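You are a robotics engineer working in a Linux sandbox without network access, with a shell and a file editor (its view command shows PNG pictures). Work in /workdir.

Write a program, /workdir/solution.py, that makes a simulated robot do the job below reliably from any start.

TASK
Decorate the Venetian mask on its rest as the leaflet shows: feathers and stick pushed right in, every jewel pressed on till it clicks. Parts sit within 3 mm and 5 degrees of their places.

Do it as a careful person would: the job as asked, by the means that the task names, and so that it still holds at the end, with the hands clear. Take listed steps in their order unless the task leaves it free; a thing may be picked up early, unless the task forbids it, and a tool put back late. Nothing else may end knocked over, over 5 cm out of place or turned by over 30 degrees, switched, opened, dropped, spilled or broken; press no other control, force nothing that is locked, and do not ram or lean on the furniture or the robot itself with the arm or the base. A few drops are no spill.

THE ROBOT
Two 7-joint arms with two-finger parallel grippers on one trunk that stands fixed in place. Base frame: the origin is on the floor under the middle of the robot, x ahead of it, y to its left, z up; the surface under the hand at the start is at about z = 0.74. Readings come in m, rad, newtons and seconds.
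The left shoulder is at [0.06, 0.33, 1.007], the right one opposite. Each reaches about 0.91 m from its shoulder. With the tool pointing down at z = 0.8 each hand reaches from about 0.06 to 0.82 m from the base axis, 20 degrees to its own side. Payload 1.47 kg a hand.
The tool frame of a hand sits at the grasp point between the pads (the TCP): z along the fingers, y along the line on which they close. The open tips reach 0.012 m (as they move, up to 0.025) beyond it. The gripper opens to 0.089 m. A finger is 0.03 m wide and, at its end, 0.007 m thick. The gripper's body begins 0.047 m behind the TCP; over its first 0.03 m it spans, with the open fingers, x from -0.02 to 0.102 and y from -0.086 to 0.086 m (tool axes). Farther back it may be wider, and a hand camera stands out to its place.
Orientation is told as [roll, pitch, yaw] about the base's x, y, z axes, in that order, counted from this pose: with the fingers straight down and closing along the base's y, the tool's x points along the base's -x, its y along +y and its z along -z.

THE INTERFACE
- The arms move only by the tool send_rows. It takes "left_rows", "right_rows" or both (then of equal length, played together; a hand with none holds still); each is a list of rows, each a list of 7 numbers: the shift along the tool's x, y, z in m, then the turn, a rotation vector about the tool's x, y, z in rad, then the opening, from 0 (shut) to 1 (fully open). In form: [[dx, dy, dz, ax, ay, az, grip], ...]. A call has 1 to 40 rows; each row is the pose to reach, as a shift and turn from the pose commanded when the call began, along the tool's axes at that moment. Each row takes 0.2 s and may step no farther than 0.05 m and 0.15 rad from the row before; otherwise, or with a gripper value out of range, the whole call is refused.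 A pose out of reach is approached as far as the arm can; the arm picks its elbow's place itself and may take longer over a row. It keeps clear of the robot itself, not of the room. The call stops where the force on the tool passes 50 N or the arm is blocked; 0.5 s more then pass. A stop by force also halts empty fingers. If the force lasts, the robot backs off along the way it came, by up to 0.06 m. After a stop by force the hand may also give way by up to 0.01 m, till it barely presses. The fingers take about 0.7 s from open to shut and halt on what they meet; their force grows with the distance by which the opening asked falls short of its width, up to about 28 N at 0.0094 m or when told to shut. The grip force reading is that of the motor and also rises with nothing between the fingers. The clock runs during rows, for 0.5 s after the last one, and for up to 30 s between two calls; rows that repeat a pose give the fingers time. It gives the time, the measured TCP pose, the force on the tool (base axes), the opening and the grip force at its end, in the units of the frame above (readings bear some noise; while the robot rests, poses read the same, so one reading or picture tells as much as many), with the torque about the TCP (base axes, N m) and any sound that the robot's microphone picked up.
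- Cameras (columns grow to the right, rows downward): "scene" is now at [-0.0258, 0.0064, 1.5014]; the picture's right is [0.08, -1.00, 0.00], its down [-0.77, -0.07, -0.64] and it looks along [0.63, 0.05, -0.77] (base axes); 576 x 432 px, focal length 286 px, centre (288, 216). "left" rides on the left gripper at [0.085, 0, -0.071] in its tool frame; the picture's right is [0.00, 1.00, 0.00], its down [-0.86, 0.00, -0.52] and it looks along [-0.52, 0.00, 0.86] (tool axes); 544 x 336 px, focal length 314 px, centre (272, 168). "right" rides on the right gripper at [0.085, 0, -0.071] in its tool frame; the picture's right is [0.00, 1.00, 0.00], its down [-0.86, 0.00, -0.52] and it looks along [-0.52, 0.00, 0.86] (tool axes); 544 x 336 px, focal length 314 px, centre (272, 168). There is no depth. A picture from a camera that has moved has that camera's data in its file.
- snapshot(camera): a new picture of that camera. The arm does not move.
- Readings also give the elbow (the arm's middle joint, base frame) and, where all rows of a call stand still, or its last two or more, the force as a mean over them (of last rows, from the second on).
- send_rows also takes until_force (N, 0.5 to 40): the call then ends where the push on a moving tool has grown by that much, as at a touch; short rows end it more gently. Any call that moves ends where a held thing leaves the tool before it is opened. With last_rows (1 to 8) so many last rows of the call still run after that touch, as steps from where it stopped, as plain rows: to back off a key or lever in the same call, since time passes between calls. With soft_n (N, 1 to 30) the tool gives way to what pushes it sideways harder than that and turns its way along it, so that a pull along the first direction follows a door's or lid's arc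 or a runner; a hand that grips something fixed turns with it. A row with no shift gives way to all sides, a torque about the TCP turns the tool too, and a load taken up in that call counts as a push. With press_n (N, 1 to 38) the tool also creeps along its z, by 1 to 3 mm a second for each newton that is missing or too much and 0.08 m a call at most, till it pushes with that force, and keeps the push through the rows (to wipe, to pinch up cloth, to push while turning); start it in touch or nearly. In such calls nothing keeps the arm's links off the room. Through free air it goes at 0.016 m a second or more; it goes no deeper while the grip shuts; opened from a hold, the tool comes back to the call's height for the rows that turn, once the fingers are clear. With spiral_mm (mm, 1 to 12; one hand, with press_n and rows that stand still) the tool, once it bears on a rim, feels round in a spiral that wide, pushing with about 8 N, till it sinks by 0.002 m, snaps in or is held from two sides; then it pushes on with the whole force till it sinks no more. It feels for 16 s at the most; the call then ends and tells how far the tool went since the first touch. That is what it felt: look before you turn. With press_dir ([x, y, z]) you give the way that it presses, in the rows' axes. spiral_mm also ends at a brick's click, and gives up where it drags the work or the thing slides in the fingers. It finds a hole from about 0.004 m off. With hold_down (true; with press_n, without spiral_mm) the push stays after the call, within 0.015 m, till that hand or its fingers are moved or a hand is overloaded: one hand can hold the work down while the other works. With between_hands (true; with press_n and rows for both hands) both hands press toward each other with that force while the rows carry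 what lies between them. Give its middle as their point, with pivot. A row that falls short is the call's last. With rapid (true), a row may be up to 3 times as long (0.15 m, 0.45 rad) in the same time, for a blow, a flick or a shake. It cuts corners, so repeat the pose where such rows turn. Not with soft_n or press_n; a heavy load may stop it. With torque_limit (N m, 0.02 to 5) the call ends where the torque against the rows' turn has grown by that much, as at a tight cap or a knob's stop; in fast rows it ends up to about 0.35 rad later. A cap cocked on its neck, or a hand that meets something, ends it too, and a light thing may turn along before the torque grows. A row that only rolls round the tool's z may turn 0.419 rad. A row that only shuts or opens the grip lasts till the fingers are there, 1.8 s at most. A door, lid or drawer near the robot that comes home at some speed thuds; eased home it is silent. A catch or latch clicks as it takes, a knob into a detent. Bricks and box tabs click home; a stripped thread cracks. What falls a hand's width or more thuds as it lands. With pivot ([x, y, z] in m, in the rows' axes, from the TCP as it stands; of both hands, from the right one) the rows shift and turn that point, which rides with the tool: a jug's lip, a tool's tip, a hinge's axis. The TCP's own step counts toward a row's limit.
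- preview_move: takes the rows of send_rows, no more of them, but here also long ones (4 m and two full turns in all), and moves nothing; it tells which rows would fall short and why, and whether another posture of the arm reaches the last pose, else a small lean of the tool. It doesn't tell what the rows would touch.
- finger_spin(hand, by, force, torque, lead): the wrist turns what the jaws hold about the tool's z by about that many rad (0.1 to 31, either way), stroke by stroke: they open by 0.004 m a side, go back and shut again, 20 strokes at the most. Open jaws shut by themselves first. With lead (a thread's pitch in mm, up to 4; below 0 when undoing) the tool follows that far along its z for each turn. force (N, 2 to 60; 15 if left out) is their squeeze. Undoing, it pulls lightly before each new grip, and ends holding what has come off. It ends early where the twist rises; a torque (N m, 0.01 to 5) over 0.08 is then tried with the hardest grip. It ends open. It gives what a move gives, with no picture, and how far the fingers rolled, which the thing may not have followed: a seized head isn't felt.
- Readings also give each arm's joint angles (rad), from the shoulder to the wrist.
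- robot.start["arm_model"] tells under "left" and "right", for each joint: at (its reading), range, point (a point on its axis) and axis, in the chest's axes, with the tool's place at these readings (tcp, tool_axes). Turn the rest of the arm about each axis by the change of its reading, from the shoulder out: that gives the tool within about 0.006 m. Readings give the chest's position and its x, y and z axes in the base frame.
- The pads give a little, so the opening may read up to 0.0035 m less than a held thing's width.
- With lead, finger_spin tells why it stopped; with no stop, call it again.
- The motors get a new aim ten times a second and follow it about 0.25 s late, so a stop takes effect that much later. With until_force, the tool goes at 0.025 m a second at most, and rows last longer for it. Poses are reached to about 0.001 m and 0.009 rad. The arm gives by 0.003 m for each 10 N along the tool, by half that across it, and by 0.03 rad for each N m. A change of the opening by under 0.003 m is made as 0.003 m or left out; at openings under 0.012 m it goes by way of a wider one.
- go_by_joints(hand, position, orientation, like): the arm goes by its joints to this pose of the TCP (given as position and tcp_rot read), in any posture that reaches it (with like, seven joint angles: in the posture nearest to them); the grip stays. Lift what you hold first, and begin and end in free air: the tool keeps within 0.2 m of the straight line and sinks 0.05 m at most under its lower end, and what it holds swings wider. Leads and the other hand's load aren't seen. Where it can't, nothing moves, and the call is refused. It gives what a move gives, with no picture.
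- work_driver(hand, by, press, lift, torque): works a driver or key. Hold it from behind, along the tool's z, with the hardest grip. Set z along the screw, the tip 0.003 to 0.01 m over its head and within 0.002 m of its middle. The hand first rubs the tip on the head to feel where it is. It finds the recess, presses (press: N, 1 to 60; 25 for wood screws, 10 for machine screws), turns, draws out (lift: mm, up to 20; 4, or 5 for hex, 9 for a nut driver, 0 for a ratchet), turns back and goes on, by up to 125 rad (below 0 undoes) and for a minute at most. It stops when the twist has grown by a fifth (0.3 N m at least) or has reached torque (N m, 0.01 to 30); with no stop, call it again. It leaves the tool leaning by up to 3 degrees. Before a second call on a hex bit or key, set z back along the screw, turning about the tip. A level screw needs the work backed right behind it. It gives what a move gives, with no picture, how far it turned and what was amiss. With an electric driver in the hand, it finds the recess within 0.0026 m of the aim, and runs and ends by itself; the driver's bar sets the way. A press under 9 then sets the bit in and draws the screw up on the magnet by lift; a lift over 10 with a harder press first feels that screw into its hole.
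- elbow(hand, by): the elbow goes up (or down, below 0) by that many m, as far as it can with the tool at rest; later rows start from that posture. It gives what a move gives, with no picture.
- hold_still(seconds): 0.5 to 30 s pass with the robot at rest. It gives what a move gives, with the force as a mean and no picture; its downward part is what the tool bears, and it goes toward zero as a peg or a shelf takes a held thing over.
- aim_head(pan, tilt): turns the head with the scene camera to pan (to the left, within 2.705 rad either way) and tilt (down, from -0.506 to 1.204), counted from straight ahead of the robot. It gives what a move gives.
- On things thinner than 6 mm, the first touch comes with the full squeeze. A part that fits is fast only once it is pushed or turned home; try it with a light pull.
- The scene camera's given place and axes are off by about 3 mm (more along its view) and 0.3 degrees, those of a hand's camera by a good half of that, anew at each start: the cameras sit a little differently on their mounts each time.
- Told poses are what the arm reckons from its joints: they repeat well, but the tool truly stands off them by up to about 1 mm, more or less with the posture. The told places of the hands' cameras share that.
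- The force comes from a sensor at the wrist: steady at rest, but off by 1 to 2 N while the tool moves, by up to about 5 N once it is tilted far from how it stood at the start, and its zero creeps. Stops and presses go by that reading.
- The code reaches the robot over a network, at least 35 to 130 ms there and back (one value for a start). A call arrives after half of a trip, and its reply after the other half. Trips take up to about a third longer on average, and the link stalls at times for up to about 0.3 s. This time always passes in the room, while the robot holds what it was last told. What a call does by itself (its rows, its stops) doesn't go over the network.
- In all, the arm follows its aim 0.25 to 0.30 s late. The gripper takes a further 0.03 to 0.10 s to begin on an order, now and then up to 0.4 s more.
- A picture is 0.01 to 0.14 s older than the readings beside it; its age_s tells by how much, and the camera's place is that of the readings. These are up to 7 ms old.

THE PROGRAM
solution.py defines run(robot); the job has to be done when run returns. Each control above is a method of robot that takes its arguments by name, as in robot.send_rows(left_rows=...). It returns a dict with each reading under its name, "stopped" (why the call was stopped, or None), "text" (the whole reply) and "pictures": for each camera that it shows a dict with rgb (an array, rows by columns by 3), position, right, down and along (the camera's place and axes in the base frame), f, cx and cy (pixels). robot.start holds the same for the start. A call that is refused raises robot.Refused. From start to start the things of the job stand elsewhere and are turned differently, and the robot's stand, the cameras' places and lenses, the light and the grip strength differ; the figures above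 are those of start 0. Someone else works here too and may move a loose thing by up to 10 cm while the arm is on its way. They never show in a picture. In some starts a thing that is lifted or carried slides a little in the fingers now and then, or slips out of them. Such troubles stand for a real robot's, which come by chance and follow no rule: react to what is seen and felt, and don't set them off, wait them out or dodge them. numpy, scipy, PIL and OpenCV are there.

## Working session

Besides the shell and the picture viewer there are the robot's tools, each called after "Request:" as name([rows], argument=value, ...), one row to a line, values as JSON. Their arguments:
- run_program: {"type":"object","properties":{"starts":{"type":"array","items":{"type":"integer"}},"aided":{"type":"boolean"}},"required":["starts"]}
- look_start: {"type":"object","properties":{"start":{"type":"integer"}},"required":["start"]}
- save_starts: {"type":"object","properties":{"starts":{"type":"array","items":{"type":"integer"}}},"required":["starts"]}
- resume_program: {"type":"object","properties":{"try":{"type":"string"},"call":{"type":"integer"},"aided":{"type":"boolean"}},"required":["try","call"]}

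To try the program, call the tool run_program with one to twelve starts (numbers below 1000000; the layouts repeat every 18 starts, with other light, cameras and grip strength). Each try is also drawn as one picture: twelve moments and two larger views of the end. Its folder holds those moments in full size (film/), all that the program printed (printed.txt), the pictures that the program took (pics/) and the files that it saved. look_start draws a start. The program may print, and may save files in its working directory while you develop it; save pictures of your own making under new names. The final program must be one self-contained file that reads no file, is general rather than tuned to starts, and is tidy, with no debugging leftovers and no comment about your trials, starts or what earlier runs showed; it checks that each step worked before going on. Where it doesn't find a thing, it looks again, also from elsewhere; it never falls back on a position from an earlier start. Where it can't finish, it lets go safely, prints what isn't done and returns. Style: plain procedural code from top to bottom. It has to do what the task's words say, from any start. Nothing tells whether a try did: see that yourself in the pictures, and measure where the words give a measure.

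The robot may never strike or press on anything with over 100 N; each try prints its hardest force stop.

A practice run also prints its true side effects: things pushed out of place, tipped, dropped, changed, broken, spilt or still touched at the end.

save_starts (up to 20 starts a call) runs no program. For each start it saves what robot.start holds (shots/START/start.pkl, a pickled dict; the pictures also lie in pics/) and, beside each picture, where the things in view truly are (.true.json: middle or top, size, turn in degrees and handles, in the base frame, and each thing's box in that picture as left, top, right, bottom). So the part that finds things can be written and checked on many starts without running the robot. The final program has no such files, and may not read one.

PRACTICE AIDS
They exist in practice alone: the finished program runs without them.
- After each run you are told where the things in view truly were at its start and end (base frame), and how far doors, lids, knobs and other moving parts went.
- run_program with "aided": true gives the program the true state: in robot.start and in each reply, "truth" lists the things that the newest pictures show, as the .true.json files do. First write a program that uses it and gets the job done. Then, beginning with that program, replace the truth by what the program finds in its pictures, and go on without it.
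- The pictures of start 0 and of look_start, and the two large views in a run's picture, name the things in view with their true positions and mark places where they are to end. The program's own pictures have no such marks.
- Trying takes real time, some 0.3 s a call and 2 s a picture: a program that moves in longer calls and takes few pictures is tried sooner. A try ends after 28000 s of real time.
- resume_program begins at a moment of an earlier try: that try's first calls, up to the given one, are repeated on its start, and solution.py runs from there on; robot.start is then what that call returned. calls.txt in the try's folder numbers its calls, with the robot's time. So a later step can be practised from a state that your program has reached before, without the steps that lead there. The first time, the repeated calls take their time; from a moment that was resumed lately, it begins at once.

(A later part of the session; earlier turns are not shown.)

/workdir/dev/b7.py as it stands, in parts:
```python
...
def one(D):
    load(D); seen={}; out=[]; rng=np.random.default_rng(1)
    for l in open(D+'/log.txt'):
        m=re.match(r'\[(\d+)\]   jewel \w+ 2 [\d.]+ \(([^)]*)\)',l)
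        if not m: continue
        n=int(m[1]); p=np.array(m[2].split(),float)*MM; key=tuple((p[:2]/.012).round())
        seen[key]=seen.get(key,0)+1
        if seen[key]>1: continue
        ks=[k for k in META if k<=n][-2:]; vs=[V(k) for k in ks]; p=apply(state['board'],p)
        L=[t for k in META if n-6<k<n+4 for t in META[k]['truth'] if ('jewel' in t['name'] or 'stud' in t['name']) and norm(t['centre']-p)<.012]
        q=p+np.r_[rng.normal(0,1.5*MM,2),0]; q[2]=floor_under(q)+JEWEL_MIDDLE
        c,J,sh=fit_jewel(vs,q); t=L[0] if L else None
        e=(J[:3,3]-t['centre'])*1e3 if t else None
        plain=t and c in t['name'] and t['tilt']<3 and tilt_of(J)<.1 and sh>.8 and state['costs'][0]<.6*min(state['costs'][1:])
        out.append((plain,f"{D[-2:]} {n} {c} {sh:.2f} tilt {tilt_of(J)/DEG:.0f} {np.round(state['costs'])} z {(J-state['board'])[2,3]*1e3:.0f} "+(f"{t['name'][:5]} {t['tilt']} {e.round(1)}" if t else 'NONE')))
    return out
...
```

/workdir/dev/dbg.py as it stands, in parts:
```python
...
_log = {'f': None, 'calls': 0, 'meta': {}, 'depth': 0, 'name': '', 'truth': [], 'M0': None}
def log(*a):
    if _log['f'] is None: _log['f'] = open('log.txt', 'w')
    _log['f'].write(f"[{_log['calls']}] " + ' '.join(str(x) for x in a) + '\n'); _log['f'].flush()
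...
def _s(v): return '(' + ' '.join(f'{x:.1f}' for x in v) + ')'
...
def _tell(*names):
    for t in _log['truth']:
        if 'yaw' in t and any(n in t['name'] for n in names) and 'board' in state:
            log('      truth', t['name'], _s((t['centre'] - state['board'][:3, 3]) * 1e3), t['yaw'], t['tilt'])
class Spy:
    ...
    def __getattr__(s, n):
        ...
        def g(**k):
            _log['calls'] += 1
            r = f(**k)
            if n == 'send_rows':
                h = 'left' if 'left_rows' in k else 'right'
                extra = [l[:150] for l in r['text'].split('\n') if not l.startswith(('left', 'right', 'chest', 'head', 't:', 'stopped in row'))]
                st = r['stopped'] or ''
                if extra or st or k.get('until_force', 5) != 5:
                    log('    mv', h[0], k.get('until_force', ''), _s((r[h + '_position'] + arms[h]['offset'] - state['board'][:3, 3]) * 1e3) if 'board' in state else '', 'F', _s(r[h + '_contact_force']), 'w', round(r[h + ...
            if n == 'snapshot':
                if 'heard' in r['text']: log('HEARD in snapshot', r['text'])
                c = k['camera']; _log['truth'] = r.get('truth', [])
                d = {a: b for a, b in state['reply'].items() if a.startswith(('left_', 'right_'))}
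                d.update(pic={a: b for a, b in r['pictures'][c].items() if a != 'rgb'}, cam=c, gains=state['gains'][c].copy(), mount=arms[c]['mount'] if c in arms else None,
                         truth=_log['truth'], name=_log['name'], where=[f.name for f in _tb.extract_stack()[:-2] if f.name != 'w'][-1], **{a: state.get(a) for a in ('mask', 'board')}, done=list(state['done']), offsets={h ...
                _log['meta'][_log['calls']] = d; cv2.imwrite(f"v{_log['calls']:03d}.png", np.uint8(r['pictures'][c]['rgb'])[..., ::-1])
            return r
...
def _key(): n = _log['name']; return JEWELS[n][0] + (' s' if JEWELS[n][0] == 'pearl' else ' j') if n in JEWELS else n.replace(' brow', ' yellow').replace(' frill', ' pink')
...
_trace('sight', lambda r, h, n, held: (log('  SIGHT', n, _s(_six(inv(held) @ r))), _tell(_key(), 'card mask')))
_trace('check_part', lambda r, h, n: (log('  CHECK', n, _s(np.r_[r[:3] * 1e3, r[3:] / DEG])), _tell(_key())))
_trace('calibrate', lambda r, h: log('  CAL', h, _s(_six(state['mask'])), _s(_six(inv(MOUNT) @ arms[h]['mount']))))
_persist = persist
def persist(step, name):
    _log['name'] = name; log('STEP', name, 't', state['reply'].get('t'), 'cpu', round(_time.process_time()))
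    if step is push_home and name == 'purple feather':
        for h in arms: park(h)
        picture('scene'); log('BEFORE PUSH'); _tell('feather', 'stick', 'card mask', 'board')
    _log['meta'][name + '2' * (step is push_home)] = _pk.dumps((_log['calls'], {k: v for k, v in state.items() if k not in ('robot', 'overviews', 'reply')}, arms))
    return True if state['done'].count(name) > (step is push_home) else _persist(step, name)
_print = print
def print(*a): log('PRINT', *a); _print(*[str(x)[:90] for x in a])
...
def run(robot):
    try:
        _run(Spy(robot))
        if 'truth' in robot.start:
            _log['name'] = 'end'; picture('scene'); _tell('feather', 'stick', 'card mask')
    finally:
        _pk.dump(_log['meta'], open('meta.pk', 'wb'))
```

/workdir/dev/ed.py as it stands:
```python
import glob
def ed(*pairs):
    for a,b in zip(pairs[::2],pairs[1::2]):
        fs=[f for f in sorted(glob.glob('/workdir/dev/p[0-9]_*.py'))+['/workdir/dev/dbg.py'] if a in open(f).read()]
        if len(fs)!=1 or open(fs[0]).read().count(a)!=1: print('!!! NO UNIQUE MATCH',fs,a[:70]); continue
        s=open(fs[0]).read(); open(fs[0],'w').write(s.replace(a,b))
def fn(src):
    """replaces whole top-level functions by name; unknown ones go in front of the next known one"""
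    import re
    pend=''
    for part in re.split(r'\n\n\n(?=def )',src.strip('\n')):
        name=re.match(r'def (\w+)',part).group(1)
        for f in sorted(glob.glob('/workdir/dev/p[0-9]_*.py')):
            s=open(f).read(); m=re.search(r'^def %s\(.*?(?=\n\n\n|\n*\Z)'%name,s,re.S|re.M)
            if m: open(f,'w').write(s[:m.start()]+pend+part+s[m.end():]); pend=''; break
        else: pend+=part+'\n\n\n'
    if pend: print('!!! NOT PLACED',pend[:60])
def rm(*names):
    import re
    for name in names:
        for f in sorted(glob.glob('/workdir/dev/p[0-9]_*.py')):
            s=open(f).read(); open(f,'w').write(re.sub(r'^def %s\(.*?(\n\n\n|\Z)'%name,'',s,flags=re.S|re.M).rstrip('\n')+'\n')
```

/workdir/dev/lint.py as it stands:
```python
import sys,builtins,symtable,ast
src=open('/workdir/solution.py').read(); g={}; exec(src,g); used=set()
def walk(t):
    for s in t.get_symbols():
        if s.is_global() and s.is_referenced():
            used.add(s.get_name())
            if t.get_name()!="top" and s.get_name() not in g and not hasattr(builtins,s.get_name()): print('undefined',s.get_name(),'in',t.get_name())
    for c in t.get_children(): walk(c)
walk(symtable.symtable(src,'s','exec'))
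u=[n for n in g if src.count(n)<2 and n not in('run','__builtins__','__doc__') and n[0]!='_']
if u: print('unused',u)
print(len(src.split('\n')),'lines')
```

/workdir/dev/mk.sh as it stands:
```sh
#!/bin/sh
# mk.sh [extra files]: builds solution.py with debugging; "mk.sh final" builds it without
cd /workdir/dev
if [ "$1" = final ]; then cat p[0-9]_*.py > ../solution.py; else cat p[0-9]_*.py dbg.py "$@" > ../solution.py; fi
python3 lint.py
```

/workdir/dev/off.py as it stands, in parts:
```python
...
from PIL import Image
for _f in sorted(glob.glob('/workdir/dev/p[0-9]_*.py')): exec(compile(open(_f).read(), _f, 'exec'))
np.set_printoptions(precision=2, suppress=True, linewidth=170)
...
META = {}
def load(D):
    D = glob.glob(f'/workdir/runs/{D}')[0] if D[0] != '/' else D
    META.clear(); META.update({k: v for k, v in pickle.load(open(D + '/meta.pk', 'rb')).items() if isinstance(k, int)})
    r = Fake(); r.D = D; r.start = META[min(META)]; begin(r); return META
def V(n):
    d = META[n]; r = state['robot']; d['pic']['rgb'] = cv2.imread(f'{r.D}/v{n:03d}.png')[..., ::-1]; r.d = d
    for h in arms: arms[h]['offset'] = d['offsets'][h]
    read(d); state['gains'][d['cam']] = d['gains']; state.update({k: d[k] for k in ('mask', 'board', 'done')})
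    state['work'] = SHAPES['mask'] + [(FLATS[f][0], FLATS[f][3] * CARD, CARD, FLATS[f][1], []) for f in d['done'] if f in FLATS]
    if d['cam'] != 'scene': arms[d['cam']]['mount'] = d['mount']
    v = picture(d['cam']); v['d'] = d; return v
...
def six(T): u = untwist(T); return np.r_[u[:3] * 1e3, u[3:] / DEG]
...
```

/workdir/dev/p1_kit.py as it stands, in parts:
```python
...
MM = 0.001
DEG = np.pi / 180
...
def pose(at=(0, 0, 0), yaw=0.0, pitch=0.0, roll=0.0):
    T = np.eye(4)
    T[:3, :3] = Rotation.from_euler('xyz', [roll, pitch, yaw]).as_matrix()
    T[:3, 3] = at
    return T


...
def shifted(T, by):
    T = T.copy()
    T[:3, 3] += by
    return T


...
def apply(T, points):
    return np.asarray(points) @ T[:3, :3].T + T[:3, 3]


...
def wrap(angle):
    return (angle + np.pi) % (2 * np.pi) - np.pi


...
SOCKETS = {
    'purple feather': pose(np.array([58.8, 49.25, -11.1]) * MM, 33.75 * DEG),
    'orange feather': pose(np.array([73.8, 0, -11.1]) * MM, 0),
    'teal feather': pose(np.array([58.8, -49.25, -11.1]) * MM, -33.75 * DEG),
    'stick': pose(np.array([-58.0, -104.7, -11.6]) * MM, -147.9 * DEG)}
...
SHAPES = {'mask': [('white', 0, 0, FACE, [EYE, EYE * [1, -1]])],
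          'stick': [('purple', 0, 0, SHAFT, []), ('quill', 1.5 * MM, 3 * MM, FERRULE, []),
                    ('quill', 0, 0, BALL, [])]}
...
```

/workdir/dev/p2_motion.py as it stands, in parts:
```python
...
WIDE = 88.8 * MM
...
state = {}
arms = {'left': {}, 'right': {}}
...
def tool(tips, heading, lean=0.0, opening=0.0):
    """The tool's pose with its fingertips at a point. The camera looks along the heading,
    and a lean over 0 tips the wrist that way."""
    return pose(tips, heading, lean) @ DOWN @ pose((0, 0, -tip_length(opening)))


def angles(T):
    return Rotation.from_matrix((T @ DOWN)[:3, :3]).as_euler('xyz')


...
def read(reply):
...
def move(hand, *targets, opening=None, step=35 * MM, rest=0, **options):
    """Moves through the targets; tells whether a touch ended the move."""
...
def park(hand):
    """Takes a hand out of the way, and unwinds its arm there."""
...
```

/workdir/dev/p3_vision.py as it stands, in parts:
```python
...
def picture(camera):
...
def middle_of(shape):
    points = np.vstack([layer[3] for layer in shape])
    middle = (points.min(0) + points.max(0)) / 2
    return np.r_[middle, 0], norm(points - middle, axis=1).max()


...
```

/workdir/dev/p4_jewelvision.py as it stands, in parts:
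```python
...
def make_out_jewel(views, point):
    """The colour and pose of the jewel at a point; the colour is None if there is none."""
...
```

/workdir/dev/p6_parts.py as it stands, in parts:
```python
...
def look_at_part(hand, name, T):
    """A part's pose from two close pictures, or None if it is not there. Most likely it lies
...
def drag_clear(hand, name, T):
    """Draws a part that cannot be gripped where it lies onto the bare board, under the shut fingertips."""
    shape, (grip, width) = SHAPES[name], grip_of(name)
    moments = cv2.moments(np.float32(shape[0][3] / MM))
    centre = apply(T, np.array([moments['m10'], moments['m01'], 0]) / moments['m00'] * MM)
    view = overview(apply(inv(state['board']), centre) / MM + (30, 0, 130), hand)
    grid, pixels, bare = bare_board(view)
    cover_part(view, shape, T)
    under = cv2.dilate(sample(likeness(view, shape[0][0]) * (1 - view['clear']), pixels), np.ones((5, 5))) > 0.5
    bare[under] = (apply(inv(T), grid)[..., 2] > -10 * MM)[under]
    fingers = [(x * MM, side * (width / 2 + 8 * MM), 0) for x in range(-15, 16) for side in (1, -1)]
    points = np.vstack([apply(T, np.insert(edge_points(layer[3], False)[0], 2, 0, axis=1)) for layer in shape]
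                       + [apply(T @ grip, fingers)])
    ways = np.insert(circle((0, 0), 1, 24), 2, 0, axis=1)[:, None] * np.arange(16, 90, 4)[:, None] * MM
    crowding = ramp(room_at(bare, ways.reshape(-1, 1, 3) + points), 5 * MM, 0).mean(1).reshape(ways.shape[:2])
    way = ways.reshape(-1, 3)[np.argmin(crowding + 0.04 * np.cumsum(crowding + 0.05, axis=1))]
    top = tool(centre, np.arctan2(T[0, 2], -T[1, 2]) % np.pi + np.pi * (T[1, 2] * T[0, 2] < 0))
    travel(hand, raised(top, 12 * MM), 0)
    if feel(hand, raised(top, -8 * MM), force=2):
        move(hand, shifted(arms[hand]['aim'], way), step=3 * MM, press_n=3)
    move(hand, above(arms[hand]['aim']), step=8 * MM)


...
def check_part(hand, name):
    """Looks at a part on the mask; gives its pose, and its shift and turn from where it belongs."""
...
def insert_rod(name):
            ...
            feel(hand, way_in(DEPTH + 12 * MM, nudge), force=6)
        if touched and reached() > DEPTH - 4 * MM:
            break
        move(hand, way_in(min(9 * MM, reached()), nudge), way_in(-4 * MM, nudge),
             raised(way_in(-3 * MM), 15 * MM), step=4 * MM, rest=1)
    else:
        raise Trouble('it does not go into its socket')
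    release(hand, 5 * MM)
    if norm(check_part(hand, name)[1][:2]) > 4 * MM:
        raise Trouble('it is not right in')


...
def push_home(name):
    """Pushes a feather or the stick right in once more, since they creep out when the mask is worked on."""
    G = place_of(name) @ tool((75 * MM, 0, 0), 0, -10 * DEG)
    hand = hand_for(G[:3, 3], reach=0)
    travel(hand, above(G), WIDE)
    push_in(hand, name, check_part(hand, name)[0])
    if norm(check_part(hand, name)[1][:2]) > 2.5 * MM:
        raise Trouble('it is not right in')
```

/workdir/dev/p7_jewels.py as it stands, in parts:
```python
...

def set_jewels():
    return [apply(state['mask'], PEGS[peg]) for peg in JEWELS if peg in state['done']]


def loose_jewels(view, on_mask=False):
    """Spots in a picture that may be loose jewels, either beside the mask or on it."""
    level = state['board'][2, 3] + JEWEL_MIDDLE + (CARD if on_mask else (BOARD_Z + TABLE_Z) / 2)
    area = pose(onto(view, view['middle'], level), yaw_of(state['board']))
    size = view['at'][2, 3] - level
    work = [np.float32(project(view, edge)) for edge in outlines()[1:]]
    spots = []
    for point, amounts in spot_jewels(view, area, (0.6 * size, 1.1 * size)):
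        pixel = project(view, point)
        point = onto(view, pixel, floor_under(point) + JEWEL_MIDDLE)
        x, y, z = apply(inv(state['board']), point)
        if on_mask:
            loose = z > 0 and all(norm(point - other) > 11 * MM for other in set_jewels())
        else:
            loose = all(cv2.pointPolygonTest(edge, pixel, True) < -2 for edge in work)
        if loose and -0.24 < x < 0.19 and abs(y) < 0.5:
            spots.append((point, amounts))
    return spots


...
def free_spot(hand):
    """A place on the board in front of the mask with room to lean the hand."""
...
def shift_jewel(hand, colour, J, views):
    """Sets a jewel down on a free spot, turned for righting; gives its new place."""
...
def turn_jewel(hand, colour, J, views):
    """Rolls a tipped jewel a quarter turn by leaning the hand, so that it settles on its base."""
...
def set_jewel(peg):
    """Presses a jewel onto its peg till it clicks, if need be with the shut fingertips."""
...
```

```bash
cd /workdir/dev; sed -i 's/set_jewels()/jewels_on_pegs()/g' p7_jewels.py; cat > /tmp/e3.py <<'EOF'
import sys; sys.path.insert(0,'/workdir/dev')
from ed import *
ed('''    top = tool(centre, np.arctan2(T[0, 2], -T[1, 2]) % np.pi + np.pi * (T[1, 2] * T[0, 2] < 0))
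''','''    top = tool(centre, wrap(2 * np.arctan2(T[0, 2], -T[1, 2])) / 2)
''',
'''        move(hand, shifted(arms[hand]['aim'], way), step=3 * MM, press_n=3)
''','''        strokes = int(norm(way) / (8 * MM)) + 1
        for _ in range(strokes):
            move(hand, shifted(arms[hand]['aim'], way / strokes), step=2 * MM, press_n=3)
            if norm(arms[hand]['force'][:2]) > 6:
                break
''')
EOF
python3 /tmp/e3.py; cat > b8.py <<'EOF'
# regression of look_at_part on saved pairs of views
from off import *
import off
from multiprocessing import Pool
def one(D):
    load(D); out=[]; ks=[k for k,d in META.items() if d['where']=='look_at_part']
    L=open(D+'/log.txt').read().split('\n')
    for a in ks:
        if a+2 not in ks or META[a]['left_opening' if META[a]['cam']=='left' else 'right_opening']<.085: continue
        name=META[a]['name']; i=next(i for i,l in enumerate(L) if l.startswith(f'[{a}]   search')) if any(l.startswith(f'[{a}]   search') for l in L) else None
        if i is None: continue
        p=np.array([l for l in L[:i] if 'fit '+name in l][-1].split('(')[1][:-1].split(),float)
        vs=[V(a),V(a+2)]; T=state['board']@pose(p[:3]*MM,*(p[:2:-1]*DEG))
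        if name in SOCKETS: T[2,3]=state['board'][2,3]-.013
        pic=off.picture; it=iter(vs); off.picture=lambda h: next(it); off.travel=off.approach=lambda *a: None
        t=time.time(); R=look_at_part(META[a]['cam'],name,T); t=time.time()-t; off.picture=pic
        old=[l for l in L if l.startswith(f'[{a+2}]   fit')][-1].split('(')[1][:-1]; o=np.array(old.split(),float); O=state['board']@pose(o[:3]*MM,*(o[:2:-1]*DEG))
        m=pose(middle_of(SHAPES[name])[0])
        d=None if R is None else six(inv(O@m)@R@m)
        out.append((d is not None and abs(d).max()<.7,f"{D[-2:]} {a} {name} {None if d is None else d.round(1)} z {None if R is None else round((R@m-state['board'])[2,3]*1e3,1)} {t:.1f}s"))
    return out
if __name__=='__main__':
    with Pool(4) as P: R=sum(P.map(one,sorted(glob.glob(f'/workdir/runs/{sys.argv[1]}_*'))),[])
    print(sum(bool(r[0]) for r in R),'same'); print('\n'.join(r[1] for r in R if not r[0]))
EOF
OMP_NUM_THREADS=1 python3 b8.py 022
sed -i "s/c,J,sh=fit_jewel(vs,q)/c,J=make_out_jewel(vs,q)/; s/plain=.*/plain=(t and c and c in t['name'] and t['tilt']<3 and tilt_of(J)<.1) or (not t and not c)/; s/ {sh:.2f}//; s/ {np.round(state\['costs'\])}//" b7.py; OMP_NUM_THREADS=1 python3 b7.py 022
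```

```text
69 same
41 215 orange feather [ 1.2  0.  -0.  -0.  -0.   0.1] z -12.0 0.6s
46 66 purple feather [ 0.7 -0.1  0.  -0.  -0.  -0.1] z -12.0 0.5s
48 254 right brow [ 0.   0.   0.8 -1.4  3.7 -0. ] z -14.9 0.2s
41 plain
40 241 pearl tilt 133 z -32 green 128 [-0.5  1.  -0.9]
40 259 pearl tilt 134 z -21 green 128 [-0.6  1.1 -0.9]
40 321 teal tilt 88 z -31 teal  90 [-1.1 -0.1 -1. ]
41 546 teal tilt 132 z -32 teal  128 [-0.1  1.2  0.3]
46 312 teal tilt 0 z -19 NONE
49 303 pearl tilt 127 z -30 blue  128 [-0.5 -1.1  0.5]
49 320 blue tilt 130 z -21 blue  128 [-0.7 -1.  -0.7]
49 523 blue tilt 132 z -20 blue  128 [-1.1 -1.9 -1.4]
49 553 blue tilt 131 z -20 blue  128 [-0.  -0.7 -1.3]
50 233 pearl tilt 121 z -32 white 117 [-0.3  1.  -0.7]
50 251 pearl tilt 129 z -20 white 118 [0.3 1.6 0.3]
50 266 pearl tilt 118 z -19 white 118 [-0.1  0.6  0.9]
50 311 pearl tilt 116 z -19 white 118 [0.3 0.6 0.8]
50 356 pearl tilt 116 z -20 white 118 [-0.1  1.3  0.4]
50 379 pearl tilt 116 z -20 white 118 [-0.2  1.1  0.1]
```

```bash
cd /workdir/dev; cat > c29.py <<'EOF'
# smoke test with stubbed motion
from off import *
import off
load('022_start49')
pic=off.picture
def VV(n):
    off.picture=pic; v=V(n); off.picture=lambda h: dict(Q.pop(0) if len(Q)>1 else Q[0]); return v
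def mv(hand,*t,opening=None,step=0,rest=0,**o):
    a=arms[hand]
    if t: a['at']=a['aim']=t[-1]
    if opening is not None: a['grip']=opening/WIDE; a['opening']=max(opening,W[0])
    if SHOW[0] and t: print('  mv',hand[0],np.r_[(inv(state['board'])@t[-1])[:3,3]*1e3,angles(t[-1])/DEG].round(0),opening,o)
    return o.get('until_force',5)!=5
off.move=mv; off.park=lambda h:None; W=[.014]; SHOW=[0]
Q=[VV(317),VV(319+1)]; vs=[VV(318),VV(320)] if 0 else None
EOF
cat > c29.py <<'EOF'
from off import *
import off
load('022_start49'); pic=off.picture; Q=[]
def VV(n):
    off.picture=pic; v=V(n); off.picture=lambda h: dict(Q[0],clear=Q[0]['clear'].copy()); state.update({'safe z':state['board'][2,3]+.058,'hand':'left','attempt':1,'missed headings':[],'missed grips':0}); return v
def mv(hand,*t,opening=None,step=0,rest=0,**o):
    a=arms[hand]
    if t: a['at']=a['aim']=t[-1]
    if opening is not None: a['grip']=opening/WIDE; a['opening']=max(opening,W[0])
    if SHOW[0] and t: print('  mv',hand[0],np.r_[(inv(state['board'])@t[-1])[:3,3]*1e3,angles(t[-1])/DEG].round(0),*o.values())
    return o.get('until_force',5)!=5
off.move=mv; off.park=lambda h:None; W=[.014]; SHOW=[0]
vs=[VV(318),VV(320)]; c,J=make_out_jewel(vs,apply(state['board'],(-.1557,.2819,-.02)))
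Q[:]=[VV(299)]; print('spot',six(inv(state['board'])@free_spot('left')))
Q[:]=[vs[1]]; print(shift_jewel('left',c,J,vs)); SHOW[0]=1; turn_jewel('left',c,J,vs); SHOW[0]=0
for k,d in META.items():
    if k>300 and d['where'] in('overviews','set_jewel'):
        v=VV(k); print(k,[(tuple((apply(inv(state['board']),p)*1e3).round().astype(int).tolist()),max(a,key=a.get),round(float(max(a.values())),2)) for p,a in loose_jewels(v,True)])
state['on peg']='left cheek'; set_jewel('left cheek')
for k,d in META.items():
    if d['where']=='check_part' and d['name'] in SOCKETS:
        Q[:]=[VV(k)]; print(d['name'],check_part('right',d['name'])[1]*1e3); W[0]=.0085 if d['name']=='stick' else .029; push_home(d['name'])
load('022_start48'); Q[:]=[VV(166)]; SHOW[0]=1
drag_clear('right','right brow',state['board']@pose((-.0445,-.2391,-.0245),0,10.7*DEG,-8.2*DEG))
EOF
python3 c29.py
```

```text
spot [-155.   20.  -26.    0.    0.   95.]
[0.33 0.33 0.76]
  mv l [-157.  284.   58.    0.  -25.  -54.]
  mv l [-157.  284.   28.    0.  -25.  -54.] 5
  mv l [-157.  284.   17.    0.  -25.  -54.] 5
  mv l [-157.  284.    1.    0.  -25.  -54.] 2.5
  mv l [-157.  284.    2.    0.  -25.  -54.]
  mv l [-142.  263.    4.   -0.   65.  -54.]
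  mv l [-142.  263.   -8.   -0.   65.  -54.] 2.5
  mv l [-152.  276.   58.    0.   -1.  -54.]
335 [((6, -110, 6), 'pearl', 0.19), ((-24, -79, 6), 'pearl', 0.65), ((18, -45, 10), 'gold', 0.41), ((-22, -2, 6), 'gold', 0.88), ((-24, 77, 6), 'pearl', 0.66), ((7, 108, 6), 'pearl', 0.18)]
355 [((3, -111, 6), 'pearl', 0.26), ((-35, -98, 10), 'gold', 0.22), ((-26, -77, 6), 'pearl', 0.66), ((-1, -2, 14), 'red', 0.74), ((-25, -1, 6), 'gold', 0.79), ((-26, 77, 6), 'pearl', 0.65), ((-33, 95, 10), 'gold', 0.22), ((4, 110, 6), 'pearl', 0.27)]
380 [((-37, -94, 10), 'gold', 0.21), ((-29, -76, 6), 'pearl', 0.69), ((-20, -24, 6), 'pearl', 0.51), ((-24, 1, 10), 'gold', 0.3), ((-18, 25, 6), 'pearl', 0.71), ((2, 25, 10), 'gold', 0.54)]
400 [((-20, -25, 6), 'pearl', 0.7), ((-24, -2, 10), 'gold', 0.33), ((-21, 21, 6), 'pearl', 0.49), ((-29, 75, 6), 'pearl', 0.73), ((-37, 94, 10), 'gold', 0.23)]
425 [((-27, -77, 6), 'pearl', 0.63), ((-17, -25, 6), 'pearl', 0.57)]
445 [((-24, 1, 6), 'gold', 0.29), ((-18, 24, 6), 'pearl', 0.54)]
465 [((4, -26, 10), 'gold', 0.36), ((-17, -24, 6), 'pearl', 0.53), ((-25, 1, 6), 'gold', 0.31), ((-16, 25, 6), 'pearl', 0.61)]
472 []Traceback (most recent call last):
  File "/workdir/dev/c29.py", line 19, in <module>
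    state['on peg']='left cheek'; set_jewel('left cheek')
                                  ~~~~~~~~~^^^^^^^^^^^^^^
  File "/workdir/dev/p7_jewels.py", line 264, in set_jewel
    raise Trouble('the jewel is not on its peg')
off.Trouble: the jewel is not on its peg
```

```bash
cd /workdir/dev; cat > /tmp/e4.py <<'EOF'
import sys; sys.path.insert(0,'/workdir/dev')
from ed import *
ed('''            loose = z > 0 and all(''','''            amounts.update(gold=0, pearl=0)
            loose = z > 0 and all(''',
"_s(np.r_[r[:3] * 1e3, r[3:] / DEG])), _tell(_key())","_s(np.r_[r[1][:3] * 1e3, r[1][3:] / DEG])), _tell(_key(), 'card mask')",
'''            if n == 'snapshot':
''','''            if n == 'go_by_joints': log('    JOINTS', k['hand'], _s(arms[k['hand']]['joints']), _s(r[k['hand'] + '_joint angles']), r['stopped'], 'dt', round(r['t'] - state['reply']['t'], 1))
            if n == 'snapshot':
''',
'''    return True if state['done'].count(name) > (step is push_home) else _persist(step, name)
''','''    if state['reply'].get('t', 0) > _log.get('limit', 1500) and step is not push_home: return True
    ok = True if state['done'].count(name) > (step is push_home) else _persist(step, name)
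    if not ok: print('FAILED', name)
    return ok or step is not insert_rod
''',
'''        for h in arms: park(h)
        picture('scene'); log('BEFORE PUSH'); _tell('feather', 'stick', 'card mask', 'board')
''','''        picture('scene'); log('BEFORE PUSH'); _tell('feather', 'stick', 'card mask', 'board')
''',
'''    finally:
''','''    except Exception:
        log(_tb.format_exc()); raise
    finally:
''')
EOF
python3 /tmp/e4.py; sed -i "/set_jewel('left cheek')/d; /loose_jewels(v,True)/s/print.*/pass/" c29.py; python3 c29.py | tail -22; ./mk.sh
```

```text
spot [-155.   20.  -26.    0.    0.   95.]
[0.33 0.33 0.76]
  mv l [-157.  284.   58.    0.  -25.  -54.]
  mv l [-157.  284.   28.    0.  -25.  -54.] 5
  mv l [-157.  284.   17.    0.  -25.  -54.] 5
  mv l [-157.  284.    1.    0.  -25.  -54.] 2.5
  mv l [-157.  284.    2.    0.  -25.  -54.]
  mv l [-142.  263.    4.   -0.   65.  -54.]
  mv l [-142.  263.   -8.   -0.   65.  -54.] 2.5
  mv l [-152.  276.   58.    0.   -1.  -54.]
stick [-0.45 -0.53  0.03  0.34  5.27 -5.23]
purple feather [ 2.9   2.12  0.04  0.3  -8.69 29.01]
1562 lines
Traceback (most recent call last):
  File "/workdir/dev/c29.py", line 21, in <module>
    Q[:]=[VV(k)]; print(d['name'],check_part('right',d['name'])[1]*1e3); W[0]=.0085 if d['name']=='stick' else .029; push_home(d['name'])
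                                                                                                                     ~~~~~~~~~^^^^^^^^^^^
  File "/workdir/dev/p6_parts.py", line 239, in push_home
    raise Trouble('it is not right in')
off.Trouble: it is not right in
```

```bash
cd /workdir/dev; sed -i "/push_home/s/; push_home.*//; /check_part('right'/s/Q\[.*/pass/" c29.py; python3 c29.py | tail -n +11; cat > b9.py <<'EOF'
from off import *
import off
pic=off.picture; off.set_grip=lambda *a:None; R={}
for D in sorted(glob.glob(f'/workdir/runs/{sys.argv[1]}_*')):
    load(D)
    for k,d in META.items():
        if d['where']=='check_part' and d['name'] in SOCKETS:
            off.picture=pic; v=V(k); off.picture=lambda h:v; n=d['name']
            try: o=check_part(d['cam'],n)[1]; o=f'{o[0]*1e3:.1f},{o[1]*1e3:.1f}'
            except Trouble as e: o='X'
            t=[t for t in d['truth'] if n in t['name'] and 'yaw' in t]; m=[t for t in d['truth'] if 'card mask' in t['name'] and 'yaw' in t]
            if t and m: e=apply(inv(SOCKETS[n]),np.array(t[0]['centre'])-m[0]['centre'])*1e3; o+=f'|{e[0]-(53.1 if n=="stick" else 49.8):.1f},{e[1]:.1f}'
            R.setdefault(n+str(d['done'].count(n)),[]).append(o)
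for n in R: print(n,'  '.join(R[n]))
EOF
python3 b9.py 022
```

```text
  mv r [   2. -305.  124.    0.    0. -180.]
  mv r [ -28. -305.   58.    0.    0.  -52.]
  mv r [ -28. -305.   18.    0.    0.  -52.] 5
  mv r [ -28. -305.   -2.    0.    0.  -52.] 2
  mv r [ -21. -305.   -2.    0.    0.  -52.] 3
  mv r [ -14. -305.   -2.    0.    0.  -52.] 3
  mv r [  -6. -305.   -2.    0.    0.  -52.] 3
  mv r [   1. -305.   -2.    0.    0.  -52.] 3
  mv r [   8. -305.   -2.    0.    0.  -52.] 3
  mv r [  16. -305.   -2.    0.    0.  -52.] 3
  mv r [  16. -305.   58.    0.    0.  -52.]
stick0 -0.4,0.0|0.9,-0.5  -0.4,-0.4|0.1,0.1  -0.3,-0.4|0.1,0.1  -0.9,-0.7|0.9,-0.5  -0.4,-0.6|0.1,0.1  -0.5,1.3|1.4,0.4  -0.4,-0.5|0.1,0.1  -0.5,-0.3|0.9,-0.5
purple feather0 2.2,0.7  2.7,0.3|1.3,0.5  3.0,-0.0|1.3,0.5  2.4,0.2|1.3,0.5  2.6,0.4|1.3,0.5  2.5,0.3|0.7,-0.4  2.9,2.1|1.0,1.8  2.6,0.6|1.3,0.5
orange feather0 2.1,-0.3  2.7,-0.1|1.4,-1.0  2.3,0.5  2.7,-0.0  2.6,0.0|0.4,0.0  2.8,-0.2  2.9,-0.4|1.4,-1.0
teal feather0 2.1,-0.8  2.3,-0.8|1.0,-1.8  1.7,0.2  2.5,-0.5  2.4,-0.5|0.4,-1.0  2.8,-0.1  2.7,-0.5|1.3,-0.5
```

```bash
cd /workdir/dev; cat > /tmp/e5.py <<'EOF'
import sys; sys.path.insert(0,'/workdir/dev')
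from ed import *
ed("norm(check_part(hand, name)[1][:2]) > 4 * MM","check_part(hand, name)[1][0] > 5.5 * MM",
"norm(check_part(hand, name)[1][:2]) > 2.5 * MM","check_part(hand, name)[1][0] > 4.5 * MM")
EOF
python3 /tmp/e5.py; ./mk.sh
```

```text
1562 lines
```

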